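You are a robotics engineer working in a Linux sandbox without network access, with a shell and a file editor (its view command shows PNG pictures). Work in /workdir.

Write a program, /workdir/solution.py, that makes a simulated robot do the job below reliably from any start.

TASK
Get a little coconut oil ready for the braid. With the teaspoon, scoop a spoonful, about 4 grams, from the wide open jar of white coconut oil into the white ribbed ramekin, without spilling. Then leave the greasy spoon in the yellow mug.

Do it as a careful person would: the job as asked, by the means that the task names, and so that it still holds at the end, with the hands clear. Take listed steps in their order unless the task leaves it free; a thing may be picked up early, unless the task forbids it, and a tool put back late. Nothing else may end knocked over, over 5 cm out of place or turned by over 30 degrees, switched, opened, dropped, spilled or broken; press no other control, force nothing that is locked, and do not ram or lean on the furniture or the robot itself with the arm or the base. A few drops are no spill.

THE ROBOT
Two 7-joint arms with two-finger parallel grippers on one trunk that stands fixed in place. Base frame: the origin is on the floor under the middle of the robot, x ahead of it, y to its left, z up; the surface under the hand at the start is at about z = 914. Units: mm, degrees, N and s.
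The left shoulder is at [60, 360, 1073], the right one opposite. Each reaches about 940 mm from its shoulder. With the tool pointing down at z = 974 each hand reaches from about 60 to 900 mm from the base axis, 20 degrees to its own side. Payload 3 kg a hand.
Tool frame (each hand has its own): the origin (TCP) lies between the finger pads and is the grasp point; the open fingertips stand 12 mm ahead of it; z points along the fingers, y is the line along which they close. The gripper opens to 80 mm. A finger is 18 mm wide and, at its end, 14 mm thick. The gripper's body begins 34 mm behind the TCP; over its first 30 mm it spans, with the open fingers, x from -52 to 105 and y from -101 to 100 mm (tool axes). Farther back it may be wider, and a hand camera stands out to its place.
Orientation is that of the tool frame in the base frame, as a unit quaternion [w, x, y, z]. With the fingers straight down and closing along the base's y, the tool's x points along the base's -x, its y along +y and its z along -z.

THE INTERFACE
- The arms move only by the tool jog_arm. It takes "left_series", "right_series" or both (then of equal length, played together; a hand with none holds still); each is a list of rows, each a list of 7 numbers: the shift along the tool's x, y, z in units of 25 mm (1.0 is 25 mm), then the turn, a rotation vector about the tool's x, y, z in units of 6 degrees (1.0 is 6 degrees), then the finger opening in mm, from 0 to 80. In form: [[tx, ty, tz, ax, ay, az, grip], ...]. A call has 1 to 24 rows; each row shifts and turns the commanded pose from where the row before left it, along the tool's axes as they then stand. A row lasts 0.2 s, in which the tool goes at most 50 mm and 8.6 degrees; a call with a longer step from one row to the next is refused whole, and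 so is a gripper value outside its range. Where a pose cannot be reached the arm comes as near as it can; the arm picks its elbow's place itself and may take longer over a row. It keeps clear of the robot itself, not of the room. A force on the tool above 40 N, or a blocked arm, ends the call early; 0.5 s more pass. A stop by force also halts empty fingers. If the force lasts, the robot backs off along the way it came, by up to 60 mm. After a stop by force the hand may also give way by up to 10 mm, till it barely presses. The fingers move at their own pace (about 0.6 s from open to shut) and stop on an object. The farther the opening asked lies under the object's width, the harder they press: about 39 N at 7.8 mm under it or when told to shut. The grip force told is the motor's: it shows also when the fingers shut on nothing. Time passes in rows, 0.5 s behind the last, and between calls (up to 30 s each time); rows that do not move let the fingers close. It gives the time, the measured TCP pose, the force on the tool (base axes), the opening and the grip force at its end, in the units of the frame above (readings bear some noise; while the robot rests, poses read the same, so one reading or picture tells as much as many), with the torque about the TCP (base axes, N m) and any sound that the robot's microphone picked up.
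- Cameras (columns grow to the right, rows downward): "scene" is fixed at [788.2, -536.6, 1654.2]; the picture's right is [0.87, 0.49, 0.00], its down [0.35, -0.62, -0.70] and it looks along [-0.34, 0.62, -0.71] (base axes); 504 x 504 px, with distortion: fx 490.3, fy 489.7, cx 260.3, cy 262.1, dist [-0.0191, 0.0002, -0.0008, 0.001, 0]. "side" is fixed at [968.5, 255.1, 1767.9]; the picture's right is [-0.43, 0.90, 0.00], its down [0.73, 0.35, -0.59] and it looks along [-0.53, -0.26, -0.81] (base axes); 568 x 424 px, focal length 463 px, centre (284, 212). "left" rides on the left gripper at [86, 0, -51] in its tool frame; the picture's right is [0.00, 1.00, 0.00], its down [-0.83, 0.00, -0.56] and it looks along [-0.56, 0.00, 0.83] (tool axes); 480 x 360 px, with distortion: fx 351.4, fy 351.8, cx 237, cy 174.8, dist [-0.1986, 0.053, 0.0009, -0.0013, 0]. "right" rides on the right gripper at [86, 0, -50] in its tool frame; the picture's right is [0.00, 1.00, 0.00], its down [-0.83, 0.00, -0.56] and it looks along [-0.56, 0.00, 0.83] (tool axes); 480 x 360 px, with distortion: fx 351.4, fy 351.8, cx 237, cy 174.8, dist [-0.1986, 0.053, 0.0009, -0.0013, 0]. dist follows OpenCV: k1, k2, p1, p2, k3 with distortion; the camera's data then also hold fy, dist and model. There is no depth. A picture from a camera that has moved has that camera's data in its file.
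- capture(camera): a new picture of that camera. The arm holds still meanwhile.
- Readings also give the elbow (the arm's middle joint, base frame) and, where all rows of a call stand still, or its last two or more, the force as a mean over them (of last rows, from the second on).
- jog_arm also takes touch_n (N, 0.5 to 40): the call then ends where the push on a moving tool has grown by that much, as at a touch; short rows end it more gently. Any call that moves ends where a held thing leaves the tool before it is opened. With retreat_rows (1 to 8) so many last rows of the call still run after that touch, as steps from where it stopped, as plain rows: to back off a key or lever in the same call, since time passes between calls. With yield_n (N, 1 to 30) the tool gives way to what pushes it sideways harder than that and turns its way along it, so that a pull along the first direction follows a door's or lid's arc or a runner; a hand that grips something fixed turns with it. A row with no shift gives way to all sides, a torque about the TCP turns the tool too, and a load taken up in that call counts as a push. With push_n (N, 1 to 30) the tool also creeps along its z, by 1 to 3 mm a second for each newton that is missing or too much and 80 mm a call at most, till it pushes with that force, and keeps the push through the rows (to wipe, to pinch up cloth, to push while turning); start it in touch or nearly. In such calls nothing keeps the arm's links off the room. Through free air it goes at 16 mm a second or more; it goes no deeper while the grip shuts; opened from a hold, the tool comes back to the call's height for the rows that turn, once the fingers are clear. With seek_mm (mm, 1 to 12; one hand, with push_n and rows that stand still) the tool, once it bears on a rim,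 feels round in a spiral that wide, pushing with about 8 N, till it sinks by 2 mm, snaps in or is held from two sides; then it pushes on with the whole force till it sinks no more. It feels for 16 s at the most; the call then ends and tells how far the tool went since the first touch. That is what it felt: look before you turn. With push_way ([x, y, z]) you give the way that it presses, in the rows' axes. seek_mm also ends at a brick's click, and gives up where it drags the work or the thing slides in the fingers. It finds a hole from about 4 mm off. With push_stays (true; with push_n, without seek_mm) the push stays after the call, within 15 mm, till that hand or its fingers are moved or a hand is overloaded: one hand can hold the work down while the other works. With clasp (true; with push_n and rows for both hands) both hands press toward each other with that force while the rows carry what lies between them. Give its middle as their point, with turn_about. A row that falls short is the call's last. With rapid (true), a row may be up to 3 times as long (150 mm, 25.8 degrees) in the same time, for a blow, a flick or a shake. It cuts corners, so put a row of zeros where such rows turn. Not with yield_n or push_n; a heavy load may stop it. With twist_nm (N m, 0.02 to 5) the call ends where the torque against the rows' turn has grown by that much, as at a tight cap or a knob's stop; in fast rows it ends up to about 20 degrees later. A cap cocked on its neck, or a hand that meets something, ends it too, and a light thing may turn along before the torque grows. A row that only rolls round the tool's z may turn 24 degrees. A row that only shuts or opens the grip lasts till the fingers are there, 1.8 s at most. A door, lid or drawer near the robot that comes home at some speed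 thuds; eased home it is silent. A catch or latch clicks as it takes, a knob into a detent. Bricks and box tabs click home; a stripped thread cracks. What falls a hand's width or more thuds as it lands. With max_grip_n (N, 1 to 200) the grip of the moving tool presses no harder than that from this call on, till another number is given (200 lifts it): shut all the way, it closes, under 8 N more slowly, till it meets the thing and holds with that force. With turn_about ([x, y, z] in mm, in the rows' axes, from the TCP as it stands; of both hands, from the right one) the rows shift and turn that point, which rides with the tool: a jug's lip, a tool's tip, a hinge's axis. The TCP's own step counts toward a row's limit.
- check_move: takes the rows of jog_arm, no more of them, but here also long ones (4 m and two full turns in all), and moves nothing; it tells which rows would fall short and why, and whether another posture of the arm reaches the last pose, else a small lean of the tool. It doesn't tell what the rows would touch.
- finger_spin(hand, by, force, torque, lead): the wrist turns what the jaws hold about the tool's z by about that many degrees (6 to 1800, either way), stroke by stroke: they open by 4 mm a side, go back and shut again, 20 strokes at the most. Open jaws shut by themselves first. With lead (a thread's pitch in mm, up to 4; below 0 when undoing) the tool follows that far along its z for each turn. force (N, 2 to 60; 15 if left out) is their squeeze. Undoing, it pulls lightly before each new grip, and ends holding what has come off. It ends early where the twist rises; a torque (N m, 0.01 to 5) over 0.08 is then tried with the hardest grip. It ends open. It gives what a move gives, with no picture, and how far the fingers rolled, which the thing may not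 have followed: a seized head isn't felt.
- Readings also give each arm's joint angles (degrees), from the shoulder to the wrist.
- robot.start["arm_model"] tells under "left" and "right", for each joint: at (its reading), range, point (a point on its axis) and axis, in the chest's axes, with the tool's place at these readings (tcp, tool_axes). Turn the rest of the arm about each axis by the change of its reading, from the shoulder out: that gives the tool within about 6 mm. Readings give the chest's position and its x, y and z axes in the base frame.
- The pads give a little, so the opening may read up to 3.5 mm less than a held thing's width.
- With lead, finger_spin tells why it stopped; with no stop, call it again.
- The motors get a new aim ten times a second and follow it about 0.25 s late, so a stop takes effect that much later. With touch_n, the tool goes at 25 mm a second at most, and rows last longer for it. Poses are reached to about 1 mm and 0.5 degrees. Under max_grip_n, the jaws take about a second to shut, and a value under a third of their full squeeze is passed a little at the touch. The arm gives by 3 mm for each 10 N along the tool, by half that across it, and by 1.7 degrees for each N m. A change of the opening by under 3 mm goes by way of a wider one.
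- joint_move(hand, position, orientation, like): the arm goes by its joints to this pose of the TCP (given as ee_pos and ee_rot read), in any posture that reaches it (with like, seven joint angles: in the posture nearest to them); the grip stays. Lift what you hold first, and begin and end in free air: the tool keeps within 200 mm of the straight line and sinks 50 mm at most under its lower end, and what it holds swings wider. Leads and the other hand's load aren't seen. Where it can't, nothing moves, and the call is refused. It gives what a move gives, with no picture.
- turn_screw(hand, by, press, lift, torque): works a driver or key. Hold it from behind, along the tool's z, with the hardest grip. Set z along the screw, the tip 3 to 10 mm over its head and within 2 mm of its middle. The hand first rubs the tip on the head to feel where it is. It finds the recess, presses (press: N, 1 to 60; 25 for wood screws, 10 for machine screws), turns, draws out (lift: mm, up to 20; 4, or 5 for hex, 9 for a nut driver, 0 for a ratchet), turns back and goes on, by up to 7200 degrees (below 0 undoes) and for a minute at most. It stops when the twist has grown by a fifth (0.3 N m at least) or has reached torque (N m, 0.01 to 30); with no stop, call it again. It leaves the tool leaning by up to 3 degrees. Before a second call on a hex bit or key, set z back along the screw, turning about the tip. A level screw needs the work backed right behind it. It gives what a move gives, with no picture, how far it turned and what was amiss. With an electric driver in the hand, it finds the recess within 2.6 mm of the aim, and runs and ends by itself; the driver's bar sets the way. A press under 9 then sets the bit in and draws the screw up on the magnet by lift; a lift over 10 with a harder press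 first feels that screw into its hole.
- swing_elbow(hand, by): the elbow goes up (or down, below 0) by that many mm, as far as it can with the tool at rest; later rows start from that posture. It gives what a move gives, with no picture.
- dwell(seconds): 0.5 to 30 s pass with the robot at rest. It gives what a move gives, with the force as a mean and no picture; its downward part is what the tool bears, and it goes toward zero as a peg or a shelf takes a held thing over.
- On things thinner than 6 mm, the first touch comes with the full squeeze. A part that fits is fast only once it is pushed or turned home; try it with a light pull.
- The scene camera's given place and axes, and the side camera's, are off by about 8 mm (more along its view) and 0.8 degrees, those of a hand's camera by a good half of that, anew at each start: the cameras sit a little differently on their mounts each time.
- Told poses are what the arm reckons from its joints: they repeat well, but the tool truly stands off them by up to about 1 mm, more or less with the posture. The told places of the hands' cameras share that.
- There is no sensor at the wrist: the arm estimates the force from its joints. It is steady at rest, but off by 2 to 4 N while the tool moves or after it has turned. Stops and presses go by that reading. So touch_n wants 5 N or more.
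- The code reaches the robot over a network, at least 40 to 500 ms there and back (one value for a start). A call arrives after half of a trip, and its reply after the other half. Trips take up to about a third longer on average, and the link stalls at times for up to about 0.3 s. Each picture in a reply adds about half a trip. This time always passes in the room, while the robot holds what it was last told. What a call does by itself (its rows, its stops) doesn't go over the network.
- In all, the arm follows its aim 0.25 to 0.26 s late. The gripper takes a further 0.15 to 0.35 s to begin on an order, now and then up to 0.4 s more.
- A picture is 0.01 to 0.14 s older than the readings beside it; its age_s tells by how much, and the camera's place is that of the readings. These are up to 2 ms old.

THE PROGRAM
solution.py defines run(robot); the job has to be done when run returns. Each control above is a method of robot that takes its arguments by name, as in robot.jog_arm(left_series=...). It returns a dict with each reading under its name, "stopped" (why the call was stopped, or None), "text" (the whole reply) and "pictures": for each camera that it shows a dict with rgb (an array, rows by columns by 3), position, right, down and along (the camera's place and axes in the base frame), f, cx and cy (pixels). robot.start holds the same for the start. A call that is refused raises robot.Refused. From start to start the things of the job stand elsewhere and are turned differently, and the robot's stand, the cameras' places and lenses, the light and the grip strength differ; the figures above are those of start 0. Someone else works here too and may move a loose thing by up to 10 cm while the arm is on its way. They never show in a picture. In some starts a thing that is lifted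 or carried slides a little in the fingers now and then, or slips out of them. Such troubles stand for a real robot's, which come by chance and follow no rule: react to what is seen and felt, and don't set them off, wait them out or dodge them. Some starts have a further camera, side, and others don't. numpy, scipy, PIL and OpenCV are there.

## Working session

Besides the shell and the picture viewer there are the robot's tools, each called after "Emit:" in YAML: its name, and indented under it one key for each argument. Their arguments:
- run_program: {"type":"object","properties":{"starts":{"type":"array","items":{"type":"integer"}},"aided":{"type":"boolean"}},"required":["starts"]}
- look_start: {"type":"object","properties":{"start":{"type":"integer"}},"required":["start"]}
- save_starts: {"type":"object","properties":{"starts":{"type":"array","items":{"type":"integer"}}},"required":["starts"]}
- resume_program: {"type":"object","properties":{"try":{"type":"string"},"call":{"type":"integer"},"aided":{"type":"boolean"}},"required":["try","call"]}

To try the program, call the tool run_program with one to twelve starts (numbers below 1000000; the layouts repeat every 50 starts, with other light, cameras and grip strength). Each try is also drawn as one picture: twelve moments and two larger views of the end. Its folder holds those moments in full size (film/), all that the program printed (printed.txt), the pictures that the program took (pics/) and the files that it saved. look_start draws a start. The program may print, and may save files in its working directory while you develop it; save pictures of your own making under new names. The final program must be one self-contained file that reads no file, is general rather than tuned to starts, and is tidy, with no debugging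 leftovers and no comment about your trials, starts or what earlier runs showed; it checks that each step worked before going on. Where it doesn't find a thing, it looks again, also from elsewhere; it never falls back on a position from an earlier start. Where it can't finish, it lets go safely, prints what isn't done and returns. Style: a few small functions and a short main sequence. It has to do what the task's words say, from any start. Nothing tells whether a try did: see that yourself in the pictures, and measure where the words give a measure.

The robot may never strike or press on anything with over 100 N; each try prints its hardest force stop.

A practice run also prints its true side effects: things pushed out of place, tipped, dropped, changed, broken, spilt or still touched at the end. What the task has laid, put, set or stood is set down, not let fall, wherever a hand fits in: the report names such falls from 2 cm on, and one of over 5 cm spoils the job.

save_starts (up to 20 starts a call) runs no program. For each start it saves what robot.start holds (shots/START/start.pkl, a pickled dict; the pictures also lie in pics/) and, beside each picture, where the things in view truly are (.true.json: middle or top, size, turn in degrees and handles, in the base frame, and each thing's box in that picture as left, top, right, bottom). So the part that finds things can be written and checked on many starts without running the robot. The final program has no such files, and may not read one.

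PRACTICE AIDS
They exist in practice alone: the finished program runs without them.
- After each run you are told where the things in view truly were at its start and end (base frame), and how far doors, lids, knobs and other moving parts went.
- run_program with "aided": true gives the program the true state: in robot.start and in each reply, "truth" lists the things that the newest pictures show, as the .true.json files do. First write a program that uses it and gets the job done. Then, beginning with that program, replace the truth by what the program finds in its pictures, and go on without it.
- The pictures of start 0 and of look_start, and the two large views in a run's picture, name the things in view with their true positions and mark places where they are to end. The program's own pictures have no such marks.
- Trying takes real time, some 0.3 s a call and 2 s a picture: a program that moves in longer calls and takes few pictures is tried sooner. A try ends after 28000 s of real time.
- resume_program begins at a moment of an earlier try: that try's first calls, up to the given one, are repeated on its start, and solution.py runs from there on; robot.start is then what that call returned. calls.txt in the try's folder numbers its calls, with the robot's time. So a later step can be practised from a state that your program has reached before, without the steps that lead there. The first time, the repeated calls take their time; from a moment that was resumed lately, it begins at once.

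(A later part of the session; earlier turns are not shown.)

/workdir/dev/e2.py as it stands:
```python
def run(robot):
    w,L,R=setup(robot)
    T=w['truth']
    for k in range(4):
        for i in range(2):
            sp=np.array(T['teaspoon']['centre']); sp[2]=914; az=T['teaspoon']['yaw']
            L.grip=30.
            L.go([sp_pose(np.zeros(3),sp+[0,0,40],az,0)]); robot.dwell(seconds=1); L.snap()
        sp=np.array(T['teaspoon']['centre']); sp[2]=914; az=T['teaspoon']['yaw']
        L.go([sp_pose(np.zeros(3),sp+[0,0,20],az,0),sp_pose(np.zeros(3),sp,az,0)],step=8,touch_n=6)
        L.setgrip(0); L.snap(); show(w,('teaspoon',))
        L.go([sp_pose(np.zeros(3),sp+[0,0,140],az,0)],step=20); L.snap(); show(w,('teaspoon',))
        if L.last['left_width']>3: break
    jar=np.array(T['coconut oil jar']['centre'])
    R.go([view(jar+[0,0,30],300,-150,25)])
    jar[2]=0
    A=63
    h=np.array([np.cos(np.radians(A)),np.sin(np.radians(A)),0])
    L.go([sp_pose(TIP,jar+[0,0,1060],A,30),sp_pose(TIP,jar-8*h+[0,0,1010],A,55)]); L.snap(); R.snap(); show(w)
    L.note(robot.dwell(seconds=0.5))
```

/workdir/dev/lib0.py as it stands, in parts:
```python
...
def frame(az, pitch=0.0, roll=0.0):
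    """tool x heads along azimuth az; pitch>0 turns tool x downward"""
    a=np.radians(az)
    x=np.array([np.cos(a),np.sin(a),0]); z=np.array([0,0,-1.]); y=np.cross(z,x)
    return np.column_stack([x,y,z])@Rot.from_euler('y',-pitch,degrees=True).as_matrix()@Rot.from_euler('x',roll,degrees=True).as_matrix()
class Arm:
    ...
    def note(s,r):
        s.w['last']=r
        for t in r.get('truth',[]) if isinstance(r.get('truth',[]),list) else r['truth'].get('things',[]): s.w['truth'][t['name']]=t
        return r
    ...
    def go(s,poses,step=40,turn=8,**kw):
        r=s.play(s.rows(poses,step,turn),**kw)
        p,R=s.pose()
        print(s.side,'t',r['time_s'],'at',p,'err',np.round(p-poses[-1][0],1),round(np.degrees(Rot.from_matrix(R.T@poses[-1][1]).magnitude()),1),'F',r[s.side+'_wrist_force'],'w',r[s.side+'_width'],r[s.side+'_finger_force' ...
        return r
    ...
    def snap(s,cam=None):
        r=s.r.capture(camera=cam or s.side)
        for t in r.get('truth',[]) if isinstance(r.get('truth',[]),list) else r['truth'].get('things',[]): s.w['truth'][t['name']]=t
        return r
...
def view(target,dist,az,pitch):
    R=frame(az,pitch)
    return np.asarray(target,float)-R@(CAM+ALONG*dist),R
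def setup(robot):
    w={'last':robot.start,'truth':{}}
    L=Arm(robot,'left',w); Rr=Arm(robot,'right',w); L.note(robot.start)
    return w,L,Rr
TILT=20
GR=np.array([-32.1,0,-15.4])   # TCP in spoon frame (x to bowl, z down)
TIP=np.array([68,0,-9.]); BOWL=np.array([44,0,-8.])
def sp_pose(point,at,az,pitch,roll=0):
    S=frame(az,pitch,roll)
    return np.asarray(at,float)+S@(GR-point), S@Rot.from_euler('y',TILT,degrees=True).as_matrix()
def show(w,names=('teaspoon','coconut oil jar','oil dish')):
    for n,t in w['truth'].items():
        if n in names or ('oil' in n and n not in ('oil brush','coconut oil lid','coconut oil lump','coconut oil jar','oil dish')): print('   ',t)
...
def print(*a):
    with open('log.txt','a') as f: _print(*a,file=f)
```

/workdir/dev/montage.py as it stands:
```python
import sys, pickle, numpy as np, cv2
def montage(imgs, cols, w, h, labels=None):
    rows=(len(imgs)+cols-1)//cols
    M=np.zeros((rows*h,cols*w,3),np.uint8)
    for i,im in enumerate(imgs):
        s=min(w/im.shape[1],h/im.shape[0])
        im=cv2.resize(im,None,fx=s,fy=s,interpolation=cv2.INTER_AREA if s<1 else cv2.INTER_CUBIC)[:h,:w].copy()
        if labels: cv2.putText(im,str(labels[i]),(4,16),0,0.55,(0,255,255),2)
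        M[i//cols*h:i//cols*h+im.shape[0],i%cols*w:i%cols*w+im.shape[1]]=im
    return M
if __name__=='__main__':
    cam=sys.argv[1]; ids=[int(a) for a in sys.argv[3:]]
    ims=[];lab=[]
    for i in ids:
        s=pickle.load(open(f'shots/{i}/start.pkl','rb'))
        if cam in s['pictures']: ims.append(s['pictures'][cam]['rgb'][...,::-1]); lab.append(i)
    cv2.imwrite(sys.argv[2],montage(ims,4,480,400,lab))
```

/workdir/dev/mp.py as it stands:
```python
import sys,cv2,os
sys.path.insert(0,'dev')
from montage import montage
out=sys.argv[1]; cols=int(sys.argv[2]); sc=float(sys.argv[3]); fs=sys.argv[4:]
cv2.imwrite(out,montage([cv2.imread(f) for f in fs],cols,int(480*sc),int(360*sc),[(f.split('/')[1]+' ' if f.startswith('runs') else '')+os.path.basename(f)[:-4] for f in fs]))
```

Emit:
run_program:
  starts: [2]
  aided: true

```text
start 2: the program ran to its end; ended at 21 s after 16 calls; force stops 0; side effects: spoon is still touched; picture: runs/007_start2/film.png
truly, at the start (base frame, mm): teaspoon middle [467.0, 276.0, 921.0], turned 51.0 degrees; coconut oil jar middle [645.0, 59.0, 954.0], turned 109.0 degrees; oil dish middle [628.0, -73.0, 937.0], turned 137.0 degrees; mug middle [654.0, -219.0, 961.0], turned -63.0 degrees; pizza key middle [503.0, -348.0, 1092.0], slid to -0.0 (shut 0.0, open 2.0); potato key middle [524.0, -348.0, 1092.0], slid to -0.0 (shut 0.0, open 2.0); popcorn key middle [545.0, -348.0, 1092.0], slid to -0.0 (shut 0.0, open 2.0); veg key middle [503.0, -348.0, 1078.0], slid to -0.0 (shut 0.0, open 2.0); plate key middle [524.0, -348.0, 1078.0], slid to -0.0 (shut 0.0, open 2.0); drink key middle [545.0, -348.0, 1078.0], slid to -0.0 (shut 0.0, open 2.0); melt key middle [503.0, -348.0, 1064.0], slid to -0.0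 (shut 0.0, open 2.0); soften key middle [524.0, -348.0, 1064.0], slid to -0.0 (shut 0.0, open 2.0); reheat key middle [545.0, -348.0, 1064.0], slid to -0.0 (shut 0.0, open 2.0); one minute key middle [503.0, -348.0, 1050.0], slid to -0.0 (shut 0.0, open 2.0); thirty second key middle [524.0, -348.0, 1050.0], slid to -0.0 (shut 0.0, open 2.0); ten second key middle [545.0, -348.0, 1050.0], slid to -0.0 (shut 0.0, open 2.0)
truly, at the end (base frame, mm): teaspoon middle [622.0, 14.0, 1063.0], turned 62.0 degrees; coconut oil jar middle [645.0, 59.0, 954.0], turned 109.0 degrees; oil dish middle [628.0, -73.0, 937.0], turned 137.0 degrees; mug middle [654.0, -219.0, 961.0], turned -63.0 degrees; pizza key middle [503.0, -348.0, 1092.0], slid to -0.0 (shut 0.0, open 2.0); potato key middle [524.0, -348.0, 1092.0], slid to -0.0 (shut 0.0, open 2.0); veg key middle [503.0, -348.0, 1078.0], slid to -0.0 (shut 0.0, open 2.0); popcorn key middle [545.0, -348.0, 1092.0], slid to -0.0 (shut 0.0, open 2.0); plate key middle [524.0, -348.0, 1078.0], slid to -0.0 (shut 0.0, open 2.0); drink key middle [545.0, -348.0, 1078.0], slid to -0.0 (shut 0.0, open 2.0); melt key middle [503.0, -348.0, 1064.0], slid to -0.0 (shut 0.0, open 2.0); soften key middle [524.0, -348.0, 1064.0], slid to -0.0 (shut 0.0, open 2.0); reheat key middle [545.0, -348.0, 1064.0], slid to -0.0 (shut 0.0, open 2.0); one minute key middle [503.0, -348.0, 1050.0], slid to -0.0 (shut 0.0, open 2.0); thirty second key middle [524.0, -348.0, 1050.0], slid to -0.0 (shut 0.0, open 2.0); ten second key middle [545.0, -348.0, 1050.0], slid to -0.0 (shut 0.0, open 2.0)
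truly, parts that move: pizza key slides from 0 (shut) to 2 (open) mm: -0 at the start, -0 to -0 on the way, -0 at the end; potato key slides from 0 (shut) to 2 (open) mm: -0 at the start, -0 to -0 on the way, -0 at the end; popcorn key slides from 0 (shut) to 2 (open) mm: -0 at the start, -0 to -0 on the way, -0 at the end; veg key slides from 0 (shut) to 2 (open) mm: -0 at the start, -0 to -0 on the way, -0 at the end; plate key slides from 0 (shut) to 2 (open) mm: -0 at the start, -0 to -0 on the way, -0 at the end; drink key slides from 0 (shut) to 2 (open) mm: -0 at the start, -0 to -0 on the way, -0 at the end; melt key slides from 0 (shut) to 2 (open) mm: -0 at the start, -0 to -0 on the way, -0 at the end; soften key slides from 0 (shut) to 2 (open) mm: -0 at the start, -0 to -0 on the way, -0 at the end
```

```bash
cd /workdir; d=$(ls -d runs/* | tail -1); tail -9 $d/log.txt; tail -2 $d/calls.txt
```

```text
left t 10.3 at [446.5 251.  929.4] err [-0.3 -0.1  0. ] 0.1 F [-0.5, 0.6, -0.5] w 30.2 0.0 q [14.0, -12.0, 5.2, 157.6, -34.6, 32.4, -80.6]
    {'name': 'teaspoon', 'centre': [467.0, 276.0, 921.0], 'size': [140.0, 29.0, 14.0], 'yaw': 51.0, 'tilt': 1, 'foot_top_z': [914.0, 929.0], 'handles': [[455.0, 261.0, 921.0]]}
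left t 13.7 at [ 446.3  251.4 1069.6] err [-0.5  0.3  0.2] 0.1 F [-0.3, 1.3, -2.0] w 7.0 20.9 q [19.6, -28.6, 2.8, 149.8, -21.8, 54.9, -94.9]
    {'name': 'teaspoon', 'centre': [467.0, 277.0, 1061.0], 'size': [140.0, 29.0, 14.0], 'yaw': 51.0, 'tilt': 1, 'foot_top_z': [1054.0, 1069.0], 'handles': [[454.0, 262.0, 1061.0]]}
right t 15.6 at [ 507.6  -20.2 1128.8] err [-0.8 -0.4  0.2] 0.3 F [0.6, -1.0, 1.2] w 80.0 0.1 q [23.7, -11.2, 13.6, 130.5, -1.4, 35.8, 8.6]
left t 19.8 at [ 617.5    5.  1095.3] err [-0.2 -0.4 -0.4] 0.4 F [-1.8, 0.0, 1.8] w 7.0 21.0 q [-22.7, 31.5, 58.0, 93.1, 9.0, 66.7, -90.0]
    {'name': 'teaspoon', 'centre': [622.0, 14.0, 1063.0], 'size': [140.0, 29.0, 14.0], 'yaw': 62.0, 'tilt': 57, 'foot_top_z': [1001.0, 1126.0], 'handles': [[617.0, 5.0, 1080.0]]}
    {'name': 'coconut oil jar', 'centre': [645.0, 59.0, 954.0], 'size': [84.0, 84.0, 80.0], 'yaw': 109.0, 'tilt': 0, 'foot_top_z': [914.0, 994.0]}
    {'name': 'oil dish', 'centre': [628.0, -73.0, 937.0], 'size': [90.0, 88.0, 46.0], 'yaw': 137.0, 'tilt': 0, 'foot_top_z': [914.0, 960.0]}
15 19.9 s capture
16 21.1 s dwell
```

```bash
cd /workdir; cat > dev/e5.py <<'E'
def run(robot):
    w,L,R=setup(robot)
    T=w['truth']
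    jar=np.array([645,59,0.]); A=63
    h=np.array([np.cos(np.radians(A)),np.sin(np.radians(A)),0])
    keys=set(robot.start)
    for r_,z,ph in [(-12,985,50),(-8,975,50),(-3,969,50),(2,963,48),(10,961,42),(18,963,36),(24,970,28),(24,985,18),(24,1010,3),(24,1040,0)]:
        r=L.go([sp_pose(TIP,jar+r_*h+[0,0,z],A,ph)],step=4,turn=3); 
        print({k:r[k] for k in r if k not in keys}, r['left_moment'])
        L.snap(); R.snap(); show(w,('teaspoon','coconut oil jar'))
    L.note(robot.dwell(seconds=0.5))
E
cat dev/lib0.py dev/e5.py > solution.py
```

```text
(no output)
```

Emit:
resume_program:
  try: "007_start2"
  call: 16
  aided: true

```text
start 2: the program ran to its end; ended at 39 s after 31 calls; force stops 0; side effects: spoon is still touched; picture: runs/008_start2/film.png
truly, at the start (base frame, mm): teaspoon middle [467.0, 276.0, 921.0], turned 51.0 degrees; coconut oil jar middle [645.0, 59.0, 954.0], turned 109.0 degrees; oil dish middle [628.0, -73.0, 937.0], turned 137.0 degrees; mug middle [654.0, -219.0, 961.0], turned -63.0 degrees; pizza key middle [503.0, -348.0, 1092.0], slid to -0.0 (shut 0.0, open 2.0); potato key middle [524.0, -348.0, 1092.0], slid to -0.0 (shut 0.0, open 2.0); popcorn key middle [545.0, -348.0, 1092.0], slid to -0.0 (shut 0.0, open 2.0); veg key middle [503.0, -348.0, 1078.0], slid to -0.0 (shut 0.0, open 2.0); plate key middle [524.0, -348.0, 1078.0], slid to -0.0 (shut 0.0, open 2.0); drink key middle [545.0, -348.0, 1078.0], slid to -0.0 (shut 0.0, open 2.0); melt key middle [503.0, -348.0, 1064.0], slid to -0.0 (shut 0.0, open 2.0); soften key middle [524.0, -348.0, 1064.0], slid to -0.0 (shut 0.0, open 2.0); reheat key middle [545.0, -348.0, 1064.0], slid to -0.0 (shut 0.0, open 2.0); one minute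 key middle [503.0, -348.0, 1050.0], slid to -0.0 (shut 0.0, open 2.0); thirty second key middle [524.0, -348.0, 1050.0], slid to -0.0 (shut 0.0, open 2.0); ten second key middle [545.0, -348.0, 1050.0], slid to -0.0 (shut 0.0, open 2.0)
truly, at the end (base frame, mm): teaspoon middle [626.0, 23.0, 1002.0], turned 63.0 degrees; coconut oil jar middle [645.0, 59.0, 954.0], turned 109.0 degrees; oil dish middle [628.0, -73.0, 937.0], turned 137.0 degrees; mug middle [654.0, -219.0, 961.0], turned -63.0 degrees; pizza key middle [503.0, -348.0, 1092.0], slid to -0.0 (shut 0.0, open 2.0); potato key middle [524.0, -348.0, 1092.0], slid to -0.0 (shut 0.0, open 2.0); veg key middle [503.0, -348.0, 1078.0], slid to -0.0 (shut 0.0, open 2.0); popcorn key middle [545.0, -348.0, 1092.0], slid to -0.0 (shut 0.0, open 2.0); plate key middle [524.0, -348.0, 1078.0], slid to -0.0 (shut 0.0, open 2.0); drink key middle [545.0, -348.0, 1078.0], slid to -0.0 (shut 0.0, open 2.0); melt key middle [503.0, -348.0, 1064.0], slid to -0.0 (shut 0.0, open 2.0); soften key middle [524.0, -348.0, 1064.0], slid to -0.0 (shut 0.0, open 2.0); reheat key middle [545.0, -348.0, 1064.0], slid to -0.0 (shut 0.0, open 2.0); one minute key middle [503.0, -348.0, 1050.0], slid to -0.0 (shut 0.0, open 2.0); thirty second key middle [524.0, -348.0, 1050.0], slid to -0.0 (shut 0.0, open 2.0); ten second key middle [545.0, -348.0, 1050.0], slid to -0.0 (shut 0.0, open 2.0)
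truly, parts that move: pizza key slides from 0 (shut) to 2 (open) mm: -0 at the start, -0 to -0 on the way, -0 at the end; potato key slides from 0 (shut) to 2 (open) mm: -0 at the start, -0 to -0 on the way, -0 at the end; popcorn key slides from 0 (shut) to 2 (open) mm: -0 at the start, -0 to -0 on the way, -0 at the end; veg key slides from 0 (shut) to 2 (open) mm: -0 at the start, -0 to -0 on the way, -0 at the end; plate key slides from 0 (shut) to 2 (open) mm: -0 at the start, -0 to -0 on the way, -0 at the end; drink key slides from 0 (shut) to 2 (open) mm: -0 at the start, -0 to -0 on the way, -0 at the end; melt key slides from 0 (shut) to 2 (open) mm: -0 at the start, -0 to -0 on the way, -0 at the end; soften key slides from 0 (shut) to 2 (open) mm: -0 at the start, -0 to -0 on the way, -0 at the end
```

```bash
cd /workdir; d=$(ls -d runs/* | tail -1); sed -e "s/'size': [^]]*],//; s/'handles.*//; s/ q \[.*//" $d/log.txt; tail -2 $d/calls.txt;  python3 dev/mp.py tmp/m.png 5 0.75 $(ls $d/pics/*left.png | grep -v 000_) $(ls $d/pics/*right.png | grep -v 000_)
```

```text
left t 23.2 at [ 612.    -5.1 1065.6] err [-0.6 -0.4 -0.2] 0.2 F [-0.4, -0.1, -0.2] w 7.0 20.8
{"left joints allow a turn about the tool's z of": [150.0, -220.0]} [-0.05, -0.04, 0.06]
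    {'name': 'teaspoon', 'centre': [619.0, 8.0, 1035.0],  'yaw': 63.0, 'tilt': 51, 'foot_top_z': [976.0, 1094.0], 
    {'name': 'coconut oil jar', 'centre': [645.0, 59.0, 954.0],  'yaw': 109.0, 'tilt': 0, 'foot_top_z': [914.0, 994.0]}
left t 24.6 at [ 6.1470e+02 -5.0000e-01  1.0559e+03] err [0.3 0.6 0.1] 0.4 F [-1.1, -0.8, -0.3] w 7.0 21.1
{"left joints allow a turn about the tool's z of": [150.0, -220.0]} [0.03, -0.07, 0.29]
    {'name': 'teaspoon', 'centre': [621.0, 12.0, 1026.0],  'yaw': 63.0, 'tilt': 51, 'foot_top_z': [967.0, 1085.0], 
    {'name': 'coconut oil jar', 'centre': [645.0, 59.0, 954.0],  'yaw': 109.0, 'tilt': 0, 'foot_top_z': [914.0, 994.0]}
left t 25.9 at [ 616.5    3.3 1050.1] err [-0.2 -0.1  0.3] 0.2 F [-0.8, -1.0, 0.0] w 7.0 21.1
{"left joints allow a turn about the tool's z of": [150.0, -220.0]} [-0.16, -0.11, 0.13]
    {'name': 'teaspoon', 'centre': [623.0, 16.0, 1020.0],  'yaw': 63.0, 'tilt': 50, 'foot_top_z': [961.0, 1078.0], 
    {'name': 'coconut oil jar', 'centre': [645.0, 59.0, 954.0],  'yaw': 109.0, 'tilt': 0, 'foot_top_z': [914.0, 994.0]}
left t 27.2 at [ 617.6    4.9 1040.7] err [-0.1 -0.4 -1. ] 0.3 F [-1.9, -1.2, 0.8] w 6.9 21.2
{"left joints allow a turn about the tool's z of": [150.0, -220.0]} [-0.08, -0.11, 0.25]
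    {'name': 'teaspoon', 'centre': [623.0, 17.0, 1012.0],  'yaw': 63.0, 'tilt': 50, 'foot_top_z': [954.0, 1070.0], 
    {'name': 'coconut oil jar', 'centre': [645.0, 59.0, 954.0],  'yaw': 109.0, 'tilt': 0, 'foot_top_z': [914.0, 994.0]}
left t 28.7 at [ 618.5    6.2 1032.9] err [0.8 0.8 0.2] 0.1 F [-1.4, -0.6, 0.3] w 6.9 20.7
{"left joints allow a turn about the tool's z of": [150.0, -220.0]} [-0.06, -0.04, 0.14]
    {'name': 'teaspoon', 'centre': [625.0, 20.0, 1006.0],  'yaw': 63.0, 'tilt': 44, 'foot_top_z': [952.0, 1060.0], 
    {'name': 'coconut oil jar', 'centre': [645.0, 59.0, 954.0],  'yaw': 109.0, 'tilt': 0, 'foot_top_z': [914.0, 994.0]}
left t 30.2 at [ 617.8    6.  1027.3] err [-0.3 -0.2  0.3] 0.2 F [-0.3, -0.8, 1.5] w 6.9 21.5
{"left joints allow a turn about the tool's z of": [150.0, 0.0]} [-0.17, 0.1, 0.27]
    {'name': 'teaspoon', 'centre': [626.0, 22.0, 1002.0],  'yaw': 63.0, 'tilt': 38, 'foot_top_z': [953.0, 1051.0], 
    {'name': 'coconut oil jar', 'centre': [645.0, 59.0, 954.0],  'yaw': 109.0, 'tilt': 0, 'foot_top_z': [914.0, 994.0]}
left t 32.3 at [ 617.2    3.6 1023.4] err [ 0.1 -0.7  0.8] 0.3 F [0.4, -1.0, 0.0] w 6.9 21.2
{"left joints allow a turn about the tool's z of": [160.0, 0.0]} [-0.2, 0.22, 0.17]
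    {'name': 'teaspoon', 'centre': [627.0, 23.0, 1001.0],  'yaw': 63.0, 'tilt': 30, 'foot_top_z': [959.0, 1042.0], 
    {'name': 'coconut oil jar', 'centre': [645.0, 59.0, 954.0],  'yaw': 109.0, 'tilt': 0, 'foot_top_z': [914.0, 994.0]}
left t 34.5 at [ 614.7    1.3 1022.3] err [1.1 4.  0.3] 5.0 F [-0.8, -0.2, -0.6] w 6.9 20.6
{"left joints allow a turn about the tool's z of": [160.0, -10.0]} [-0.16, -0.02, 0.02]
    {'name': 'teaspoon', 'centre': [626.0, 23.0, 1002.0],  'yaw': 63.0, 'tilt': 25, 'foot_top_z': [965.0, 1038.0], 
    {'name': 'coconut oil jar', 'centre': [645.0, 59.0, 954.0],  'yaw': 109.0, 'tilt': 0, 'foot_top_z': [914.0, 994.0]}
left t 36.7 at [ 614.8    1.3 1022.4] err [4.1 9.7 0.8] 20.0 F [-0.8, -0.3, -0.6] w 6.9 21.2
{"left joints allow a turn about the tool's z of": [160.0, -10.0]} [-0.2, -0.05, 0.03]
    {'name': 'teaspoon', 'centre': [626.0, 23.0, 1002.0],  'yaw': 63.0, 'tilt': 25, 'foot_top_z': [965.0, 1038.0], 
    {'name': 'coconut oil jar', 'centre': [645.0, 59.0, 954.0],  'yaw': 109.0, 'tilt': 0, 'foot_top_z': [914.0, 994.0]}
left t 37.7 at [ 614.8    1.3 1022.4] err [  4.3  10.1 -24. ] 23.0 F [-0.8, -0.4, -0.4] w 6.9 21.6
{'left hand out of reach, approached as far as the arm can': 'row 1 (row 1: the arm would meet the other arm; short by 3.0 mm and 3.0 degrees)', "left joints allow a turn about the tool's z of": [160.0, -10.0]} [-0.24, -0.02, 0.02]
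    {'name': 'teaspoon', 'centre': [626.0, 23.0, 1002.0],  'yaw': 63.0, 'tilt': 25, 'foot_top_z': [965.0, 1038.0], 
    {'name': 'coconut oil jar', 'centre': [645.0, 59.0, 954.0],  'yaw': 109.0, 'tilt': 0, 'foot_top_z': [914.0, 994.0]}
46 37.9 s capture
47 39.0 s dwell
```

View /workdir/tmp/m.png

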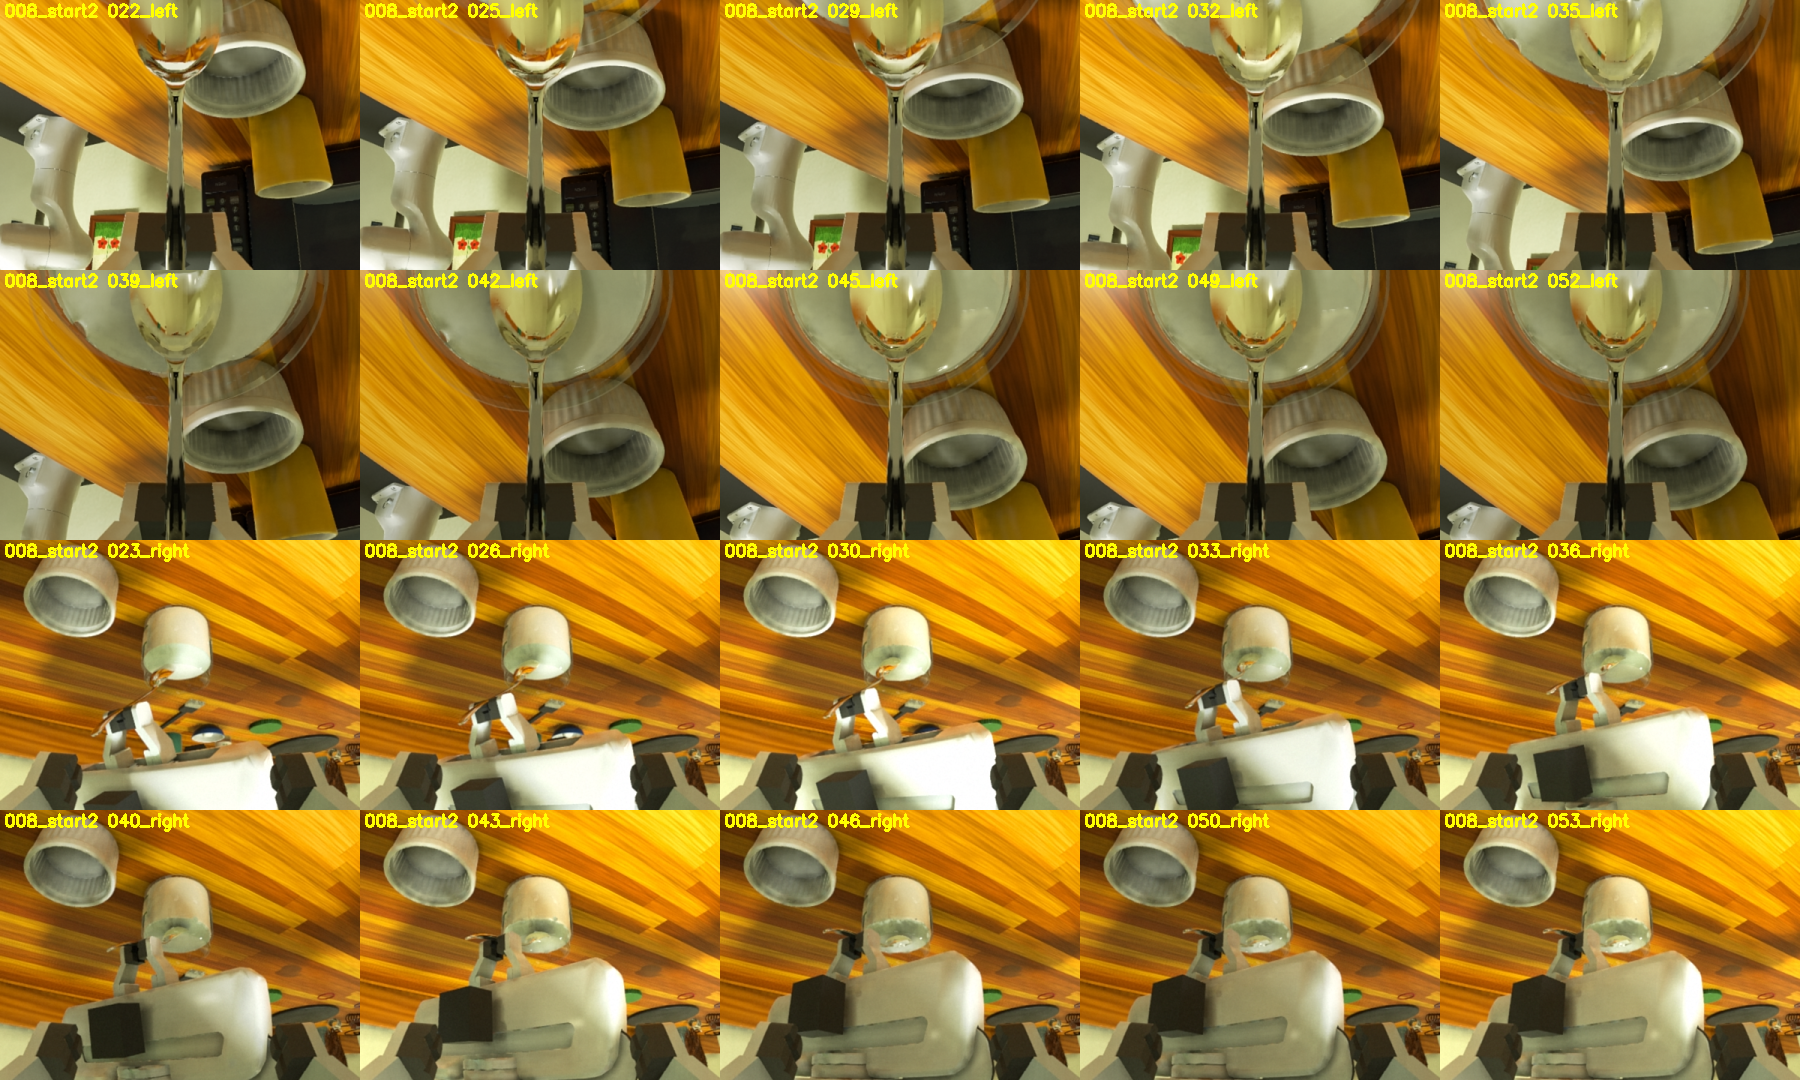

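```bash
cd /workdir; cat > dev/e5.py <<'E'
def run(robot):
    w,L,R=setup(robot)
    T=w['truth']
    jar=np.array([645,59,0.]); A=63
    h=np.array([np.cos(np.radians(A)),np.sin(np.radians(A)),0])
    keys=set(robot.start)
    R.go([([380,-200,1200],frame(180,0))])
    for r_,z,ph in [(24,985,18),(24,1010,3),(24,1040,0)]:
        r=L.go([sp_pose(TIP,jar+r_*h+[0,0,z],A,ph)],step=4,turn=3); 
        print({k:r[k] for k in r if k not in keys}, r['left_moment'])
        L.snap(); show(w,('teaspoon','coconut oil jar'))
    L.snap('scene'); L.snap('side')
    L.note(robot.dwell(seconds=0.5))
    L.go([sp_pose(TIP,jar+60*h+[30,-15,1060],A,0)]); L.snap(); show(w)
E
cat dev/lib0.py dev/e5.py > solution.py
```

```text
(no output)
```

Emit:
resume_program:
  try: "008_start2"
  call: 47
  aided: true

```text
start 2: the program ran to its end; ended at 48 s after 12 calls; force stops 0; side effects: spoon is still touched; picture: runs/009_start2/film.png
truly, at the start (base frame, mm): teaspoon middle [467.0, 276.0, 921.0], turned 51.0 degrees; coconut oil jar middle [645.0, 59.0, 954.0], turned 109.0 degrees; oil dish middle [628.0, -73.0, 937.0], turned 137.0 degrees; mug middle [654.0, -219.0, 961.0], turned -63.0 degrees; pizza key middle [503.0, -348.0, 1092.0], slid to -0.0 (shut 0.0, open 2.0); potato key middle [524.0, -348.0, 1092.0], slid to -0.0 (shut 0.0, open 2.0); popcorn key middle [545.0, -348.0, 1092.0], slid to -0.0 (shut 0.0, open 2.0); veg key middle [503.0, -348.0, 1078.0], slid to -0.0 (shut 0.0, open 2.0); plate key middle [524.0, -348.0, 1078.0], slid to -0.0 (shut 0.0, open 2.0); drink key middle [545.0, -348.0, 1078.0], slid to -0.0 (shut 0.0, open 2.0); melt key middle [503.0, -348.0, 1064.0], slid to -0.0 (shut 0.0, open 2.0); soften key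 middle [524.0, -348.0, 1064.0], slid to -0.0 (shut 0.0, open 2.0); reheat key middle [545.0, -348.0, 1064.0], slid to -0.0 (shut 0.0, open 2.0); one minute key middle [503.0, -348.0, 1050.0], slid to -0.0 (shut 0.0, open 2.0); thirty second key middle [524.0, -348.0, 1050.0], slid to -0.0 (shut 0.0, open 2.0); ten second key middle [545.0, -348.0, 1050.0], slid to -0.0 (shut 0.0, open 2.0)
truly, at the end (base frame, mm): teaspoon middle [672.0, 37.0, 1056.0], turned 63.0 degrees; coconut oil jar middle [645.0, 59.0, 954.0], turned 109.0 degrees; oil dish middle [628.0, -73.0, 937.0], turned 137.0 degrees; mug middle [654.0, -219.0, 961.0], turned -63.0 degrees; pizza key middle [503.0, -348.0, 1092.0], slid to -0.0 (shut 0.0, open 2.0); veg key middle [503.0, -348.0, 1078.0], slid to -0.0 (shut 0.0, open 2.0); potato key middle [524.0, -348.0, 1092.0], slid to -0.0 (shut 0.0, open 2.0); melt key middle [503.0, -348.0, 1064.0], slid to -0.0 (shut 0.0, open 2.0); plate key middle [524.0, -348.0, 1078.0], slid to -0.0 (shut 0.0, open 2.0); one minute key middle [503.0, -348.0, 1050.0], slid to -0.0 (shut 0.0, open 2.0); popcorn key middle [545.0, -348.0, 1092.0], slid to -0.0 (shut 0.0, open 2.0); soften key middle [524.0, -348.0, 1064.0], slid to -0.0 (shut 0.0, open 2.0); drink key middle [545.0, -348.0, 1078.0], slid to -0.0 (shut 0.0, open 2.0); thirty second key middle [524.0, -348.0, 1050.0], slid to -0.0 (shut 0.0, open 2.0); three key middle [502.0, -348.0, 1030.0], slid to -0.0 (shut 0.0, open 2.0); reheat key middle [545.0, -348.0, 1064.0], slid to -0.0 (shut 0.0, open 2.0)
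truly, parts that move: pizza key slides from 0 (shut) to 2 (open) mm: -0 at the start, -0 to -0 on the way, -0 at the end; potato key slides from 0 (shut) to 2 (open) mm: -0 at the start, -0 to -0 on the way, -0 at the end; popcorn key slides from 0 (shut) to 2 (open) mm: -0 at the start, -0 to -0 on the way, -0 at the end; veg key slides from 0 (shut) to 2 (open) mm: -0 at the start, -0 to -0 on the way, -0 at the end; plate key slides from 0 (shut) to 2 (open) mm: -0 at the start, -0 to -0 on the way, -0 at the end; drink key slides from 0 (shut) to 2 (open) mm: -0 at the start, -0 to -0 on the way, -0 at the end; melt key slides from 0 (shut) to 2 (open) mm: -0 at the start, -0 to -0 on the way, -0 at the end; soften key slides from 0 (shut) to 2 (open) mm: -0 at the start, -0 to -0 on the way, -0 at the end
```

```bash
cd /workdir; d=$(ls -d runs/* | tail -1); sed -e "s/'size': [^]]*],//; s/'handles.*//; s/ q \[.*//" $d/log.txt; tail -4 $d/calls.txt;  python3 dev/mp.py tmp/m.png 3 1.2 $(ls $d/pics/*.png | grep -v 000_)
```

```text
right t 40.8 at [ 380.5 -200.3 1199. ] err [ 0.5 -0.3 -1. ] 0.6 F [-0.4, 0.8, 0.6] w 80.0 0.0
left t 41.8 at [ 613.6   -2.6 1022.7] err [0.  0.1 0.7] 0.3 F [-0.9, 0.2, -0.6] w 7.0 20.9
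{"left joints allow a turn about the tool's z of": [160.0, -180.0]} [-0.04, -0.05, 0.2]
    {'name': 'teaspoon', 'centre': [626.0, 22.0, 1005.0],  'yaw': 63.0, 'tilt': 19, 'foot_top_z': [975.0, 1034.0], 
    {'name': 'coconut oil jar', 'centre': [645.0, 59.0, 954.0],  'yaw': 109.0, 'tilt': 0, 'foot_top_z': [914.0, 994.0]}
left t 43.7 at [ 610.1   -7.8 1021.4] err [-0.6  0.6 -0.2] 0.3 F [0.1, 0.7, -1.9] w 7.0 21.0
{"left joints allow a turn about the tool's z of": [160.0, -170.0]} [-0.15, 0.09, 0.06]
    {'name': 'teaspoon', 'centre': [625.0, 21.0, 1011.0],  'yaw': 63.0, 'tilt': 4, 'foot_top_z': [999.0, 1023.0], 
    {'name': 'coconut oil jar', 'centre': [645.0, 59.0, 954.0],  'yaw': 109.0, 'tilt': 0, 'foot_top_z': [914.0, 994.0]}
left t 45.9 at [ 611.6   -9.4 1046. ] err [ 1.1 -0.6 -0.4] 0.3 F [0.8, 0.9, -0.9] w 7.0 21.3
{"left joints allow a turn about the tool's z of": [160.0, -170.0]} [-0.24, 0.17, 0.05]
    {'name': 'teaspoon', 'centre': [626.0, 19.0, 1037.0],  'yaw': 63.0, 'tilt': 3, 'foot_top_z': [1029.0, 1046.0], 
    {'name': 'coconut oil jar', 'centre': [645.0, 59.0, 954.0],  'yaw': 109.0, 'tilt': 0, 'foot_top_z': [914.0, 994.0]}
left t 48.3 at [ 656.6    8.  1066.2] err [-0.2 -0.3 -0.2] 0.2 F [-0.6, 1.1, -1.1] w 7.0 21.1
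    {'name': 'teaspoon', 'centre': [671.0, 36.0, 1055.0],  'yaw': 63.0, 'tilt': 5, 'foot_top_z': [1043.0, 1068.0], 
    {'name': 'coconut oil jar', 'centre': [645.0, 59.0, 954.0],  'yaw': 109.0, 'tilt': 0, 'foot_top_z': [914.0, 994.0]}
    {'name': 'oil dish', 'centre': [628.0, -73.0, 937.0],  'yaw': 137.0, 'tilt': 0, 'foot_top_z': [914.0, 960.0]}
56 46.2 s capture
57 47.3 s dwell
58 48.3 s jog_arm
59 48.3 s capture
```

View /workdir/tmp/m.png

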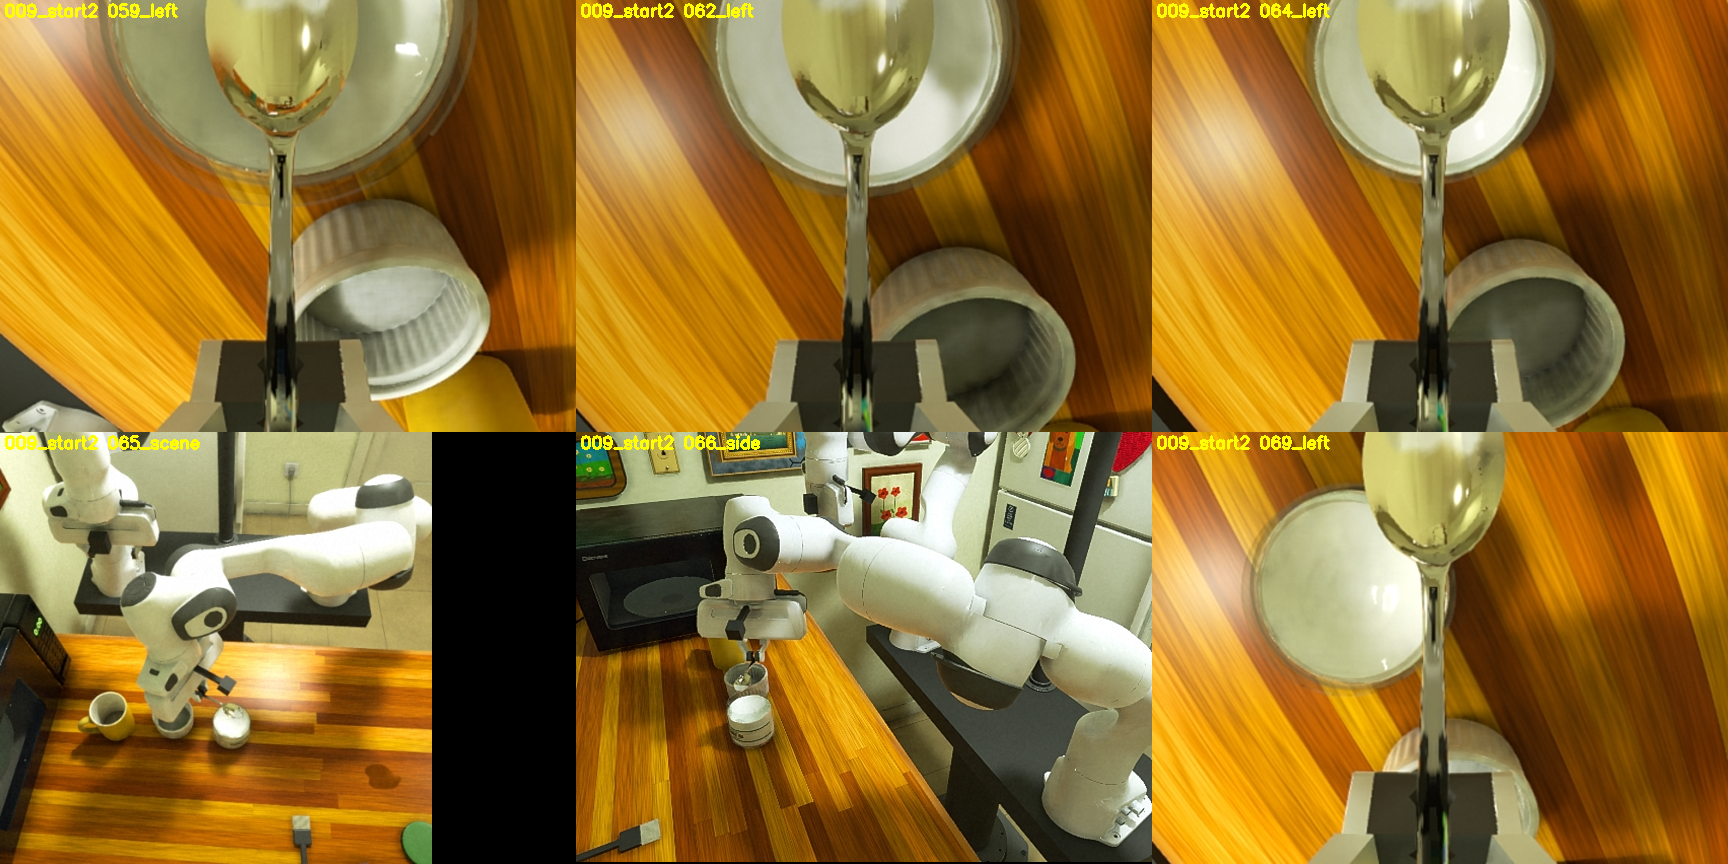

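```bash
cd /workdir; python3 - <<'E'
s=open('dev/lib0.py').read()
s=s.replace("TILT=20\nGR=np.array([-32.1,0,-15.4])","TILT=28\n_t=np.radians(TILT)\nGR=np.array([-15-12*np.sin(_t),0,-(9*np.sin(_t)+0.5+12*np.cos(_t))])")
open('dev/lib0.py','w').write(s)
s=open('dev/e2.py').read()
s=s.replace("R.go([view(jar+[0,0,30],300,-150,25)])","R.go([view(jar+[0,0,30],300,-80,20)])\n    L.go([sp_pose(np.zeros(3),sp+[0,0,140],a,20) for a in (140,225)])").replace("A=63","A=225")
open('dev/e2.py','w').write(s)
E
cat dev/lib0.py dev/e2.py > solution.py
```

```text
(no output)
```

Emit:
run_program:
  starts: [52]
  aided: true

```text
start 52: the program ran to its end; ended at 26 s after 17 calls; force stops 0; side effects: spoon is still touched; picture: runs/010_start52/film.png
truly, at the start (base frame, mm): teaspoon middle [467.0, 276.0, 921.0], turned 50.0 degrees; coconut oil jar middle [645.0, 59.0, 954.0], turned 109.0 degrees; oil dish middle [628.0, -73.0, 937.0], turned 137.0 degrees; mug middle [654.0, -219.0, 961.0], turned -63.0 degrees; potato key middle [524.0, -348.0, 1092.0], slid to -0.0 (shut 0.0, open 2.0); pizza key middle [503.0, -348.0, 1092.0], slid to -0.0 (shut 0.0, open 2.0); popcorn key middle [545.0, -348.0, 1092.0], slid to -0.0 (shut 0.0, open 2.0); plate key middle [524.0, -348.0, 1078.0], slid to -0.0 (shut 0.0, open 2.0); veg key middle [503.0, -348.0, 1078.0], slid to -0.0 (shut 0.0, open 2.0); drink key middle [545.0, -348.0, 1078.0], slid to -0.0 (shut 0.0, open 2.0); soften key middle [524.0, -348.0, 1064.0], slid to -0.0 (shut 0.0, open 2.0); melt key middle [502.0, -348.0, 1064.0], slid to -0.0 (shut 0.0, open 2.0); reheat key middle [545.0, -348.0, 1064.0], slid to -0.0 (shut 0.0, open 2.0); thirty second key middle [524.0, -348.0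, 1050.0], slid to -0.0 (shut 0.0, open 2.0); one minute key middle [502.0, -348.0, 1050.0], slid to -0.0 (shut 0.0, open 2.0); ten second key middle [545.0, -348.0, 1050.0], slid to -0.0 (shut 0.0, open 2.0)
truly, at the end (base frame, mm): teaspoon middle [681.0, 95.0, 1064.0], turned -134.0 degrees; coconut oil jar middle [645.0, 59.0, 954.0], turned 109.0 degrees; oil dish middle [628.0, -73.0, 937.0], turned 137.0 degrees; mug middle [654.0, -219.0, 961.0], turned -63.0 degrees; oil brush middle [920.0, 215.0, 918.0], turned -177.0 degrees; popcorn key middle [545.0, -348.0, 1092.0], slid to -0.0 (shut 0.0, open 2.0); drink key middle [545.0, -348.0, 1078.0], slid to -0.0 (shut 0.0, open 2.0); microwave door middle [750.0, -361.0, 1055.0], turned to -0.0 degrees (shut 0.0, open 100.0); reheat key middle [545.0, -348.0, 1064.0], slid to -0.0 (shut 0.0, open 2.0); potato key middle [524.0, -348.0, 1092.0], slid to -0.0 (shut 0.0, open 2.0); ten second key middle [545.0, -348.0, 1050.0], slid to -0.0 (shut 0.0, open 2.0); plate key middle [524.0, -348.0, 1078.0], slid to -0.0 (shut 0.0, open 2.0); soften key middle [524.0, -348.0, 1064.0], slid to -0.0 (shut 0.0, open 2.0); one key middle [545.0, -348.0, 1030.0], slid to -0.0 (shut 0.0, open 2.0); thirty second key middle [524.0, -348.0, 1050.0], slid to -0.0 (shut 0.0, open 2.0); pizza key middle [503.0, -348.0, 1092.0], slid to -0.0 (shut 0.0, open 2.0)
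truly, parts that move: potato key slides from 0 (shut) to 2 (open) mm: -0 at the start, -0 to -0 on the way, -0 at the end; pizza key slides from 0 (shut) to 2 (open) mm: -0 at the start, -0 to -0 on the way, -0 at the end; popcorn key slides from 0 (shut) to 2 (open) mm: -0 at the start, -0 to -0 on the way, -0 at the end; plate key slides from 0 (shut) to 2 (open) mm: -0 at the start, -0 to -0 on the way, -0 at the end; veg key slides from 0 (shut) to 2 (open) mm: -0 at the start, -0 to -0 on the way, -0 at the end; drink key slides from 0 (shut) to 2 (open) mm: -0 at the start, -0 to -0 on the way, -0 at the end; soften key slides from 0 (shut) to 2 (open) mm: -0 at the start, -0 to -0 on the way, -0 at the end; melt key slides from 0 (shut) to 2 (open) mm: -0 at the start, -0 to -0 on the way, -0 at the end
```

```bash
cd /workdir; cat > dev/last.sh <<'E'
d=$(ls -d runs/* | tail -1); sed -e "s/'size': [^]]*],//; s/'handles.*//; s/ q \[.*//" $d/log.txt | tail -${3:-40}; tail -1 $d/calls.txt;  python3 dev/mp.py tmp/m.png $1 $2 $(ls $d/pics/*left.png | grep -v 000_) $(ls $d/pics/*right.png | grep -v 000_)
E
sh dev/last.sh 3 0.8
```

```text
left t 4.0 at [453.9 260.3 969.2] err [ 0.2  0.1 -0.1] 0.3 F [5.4, -0.1, -0.9] w 30.4 0.1
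left t 6.4 at [453.9 260.7 969.3] err [ 0.2  0.5 -0. ] 0.3 F [4.9, -0.6, 1.5] w 30.4 0.1
left t 10.2 at [453.2 259.9 929.3] err [-0.5 -0.3 -0. ] 0.2 F [-0.4, -0.5, -0.4] w 30.4 0.0
    {'name': 'teaspoon', 'centre': [467.0, 276.0, 921.0],  'yaw': 50.0, 'tilt': 1, 'foot_top_z': [914.0, 929.0], 
left t 13.6 at [ 453.8  260.4 1069.4] err [0.1 0.2 0.1] 0.2 F [-0.1, -0.1, -3.4] w 6.4 38.4
    {'name': 'teaspoon', 'centre': [467.0, 276.0, 1062.0],  'yaw': 50.0, 'tilt': 1, 'foot_top_z': [1054.0, 1069.0], 
right t 16.9 at [ 670.2  -83.2 1141.9] err [0.1 0.1 0.1] 0.4 F [-1.8, -0.6, 0.4] w 80.0 0.0
left t 22.0 at [ 477.9  286.5 1075.5] err [0.9 0.5 0. ] 0.5 F [-7.8, 0.3, -1.8] w 6.2 38.5
left t 25.0 at [ 683.7   97.4 1085.4] err [ 0.8  0.5 -0.8] 0.4 F [-6.6, 1.6, -0.8] w 6.2 38.2
    {'name': 'teaspoon', 'centre': [681.0, 95.0, 1064.0],  'yaw': -134.0, 'tilt': 59, 'foot_top_z': [1001.0, 1128.0], 
    {'name': 'coconut oil jar', 'centre': [645.0, 59.0, 954.0],  'yaw': 109.0, 'tilt': 0, 'foot_top_z': [914.0, 994.0]}
    {'name': 'oil dish', 'centre': [628.0, -73.0, 937.0],  'yaw': 137.0, 'tilt': 0, 'foot_top_z': [914.0, 960.0]}
17 26.2 s dwell
```

View /workdir/tmp/m.png

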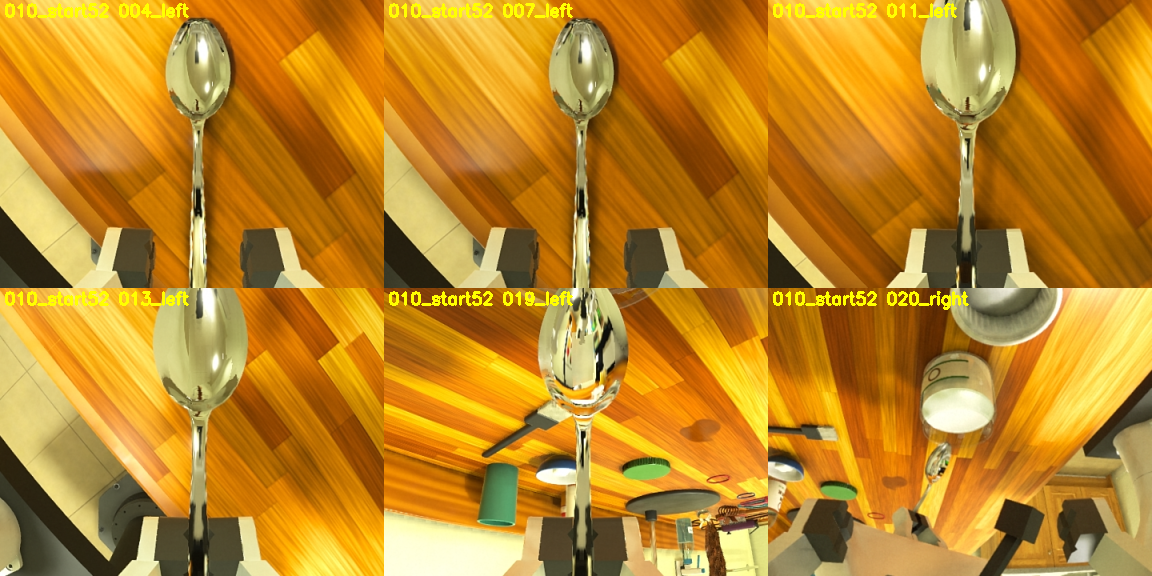

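```bash
cd /workdir; cat > dev/e5.py <<'E'
def run(robot):
    w,L,R=setup(robot)
    T=w['truth']
    jar=np.array([645,59,0.]); A=225; dish=np.array([628,-73,0.])
    h=np.array([np.cos(np.radians(A)),np.sin(np.radians(A)),0])
    R.go([view(jar+[0,0,990],340,-80,20)])
    P=lambda l:[sp_pose(TIP,jar+r_*h+[0,0,z],A,ph) for r_,z,ph in l]
    L.go(P([(-14,985,50),(-12,974,50)]),step=6)
    L.go(P([(-4,962,48),(5,956,44),(14,955,38),(22,959,32)]),step=3,turn=2); L.snap(); R.snap()
    L.go(P([(27,968,24),(27,985,15),(24,1010,0),(24,1030,0)]),step=4,turn=3); L.snap(); R.snap(); show(w,('teaspoon','coconut oil jar'))
    R.go([view(jar+[0,0,1020],200,-60,38)]); R.snap()
    R.go([view(jar+[0,0,1020],340,-80,20),view(dish+[0,0,950],330,-140,15)])
    L.go([sp_pose(BOWL,dish+[0,0,1030],A,0)],step=15); L.snap()
    for ph in (30,55,70):
        L.go([sp_pose(BOWL,dish+[0,0,985],A,ph)],step=15,turn=5); robot.dwell(seconds=2); L.snap(); R.snap()
    robot.dwell(seconds=10); L.snap(); R.snap()
    L.note(robot.dwell(seconds=0.5))
E
cat dev/lib0.py dev/e5.py > solution.py
```

```text
(no output)
```

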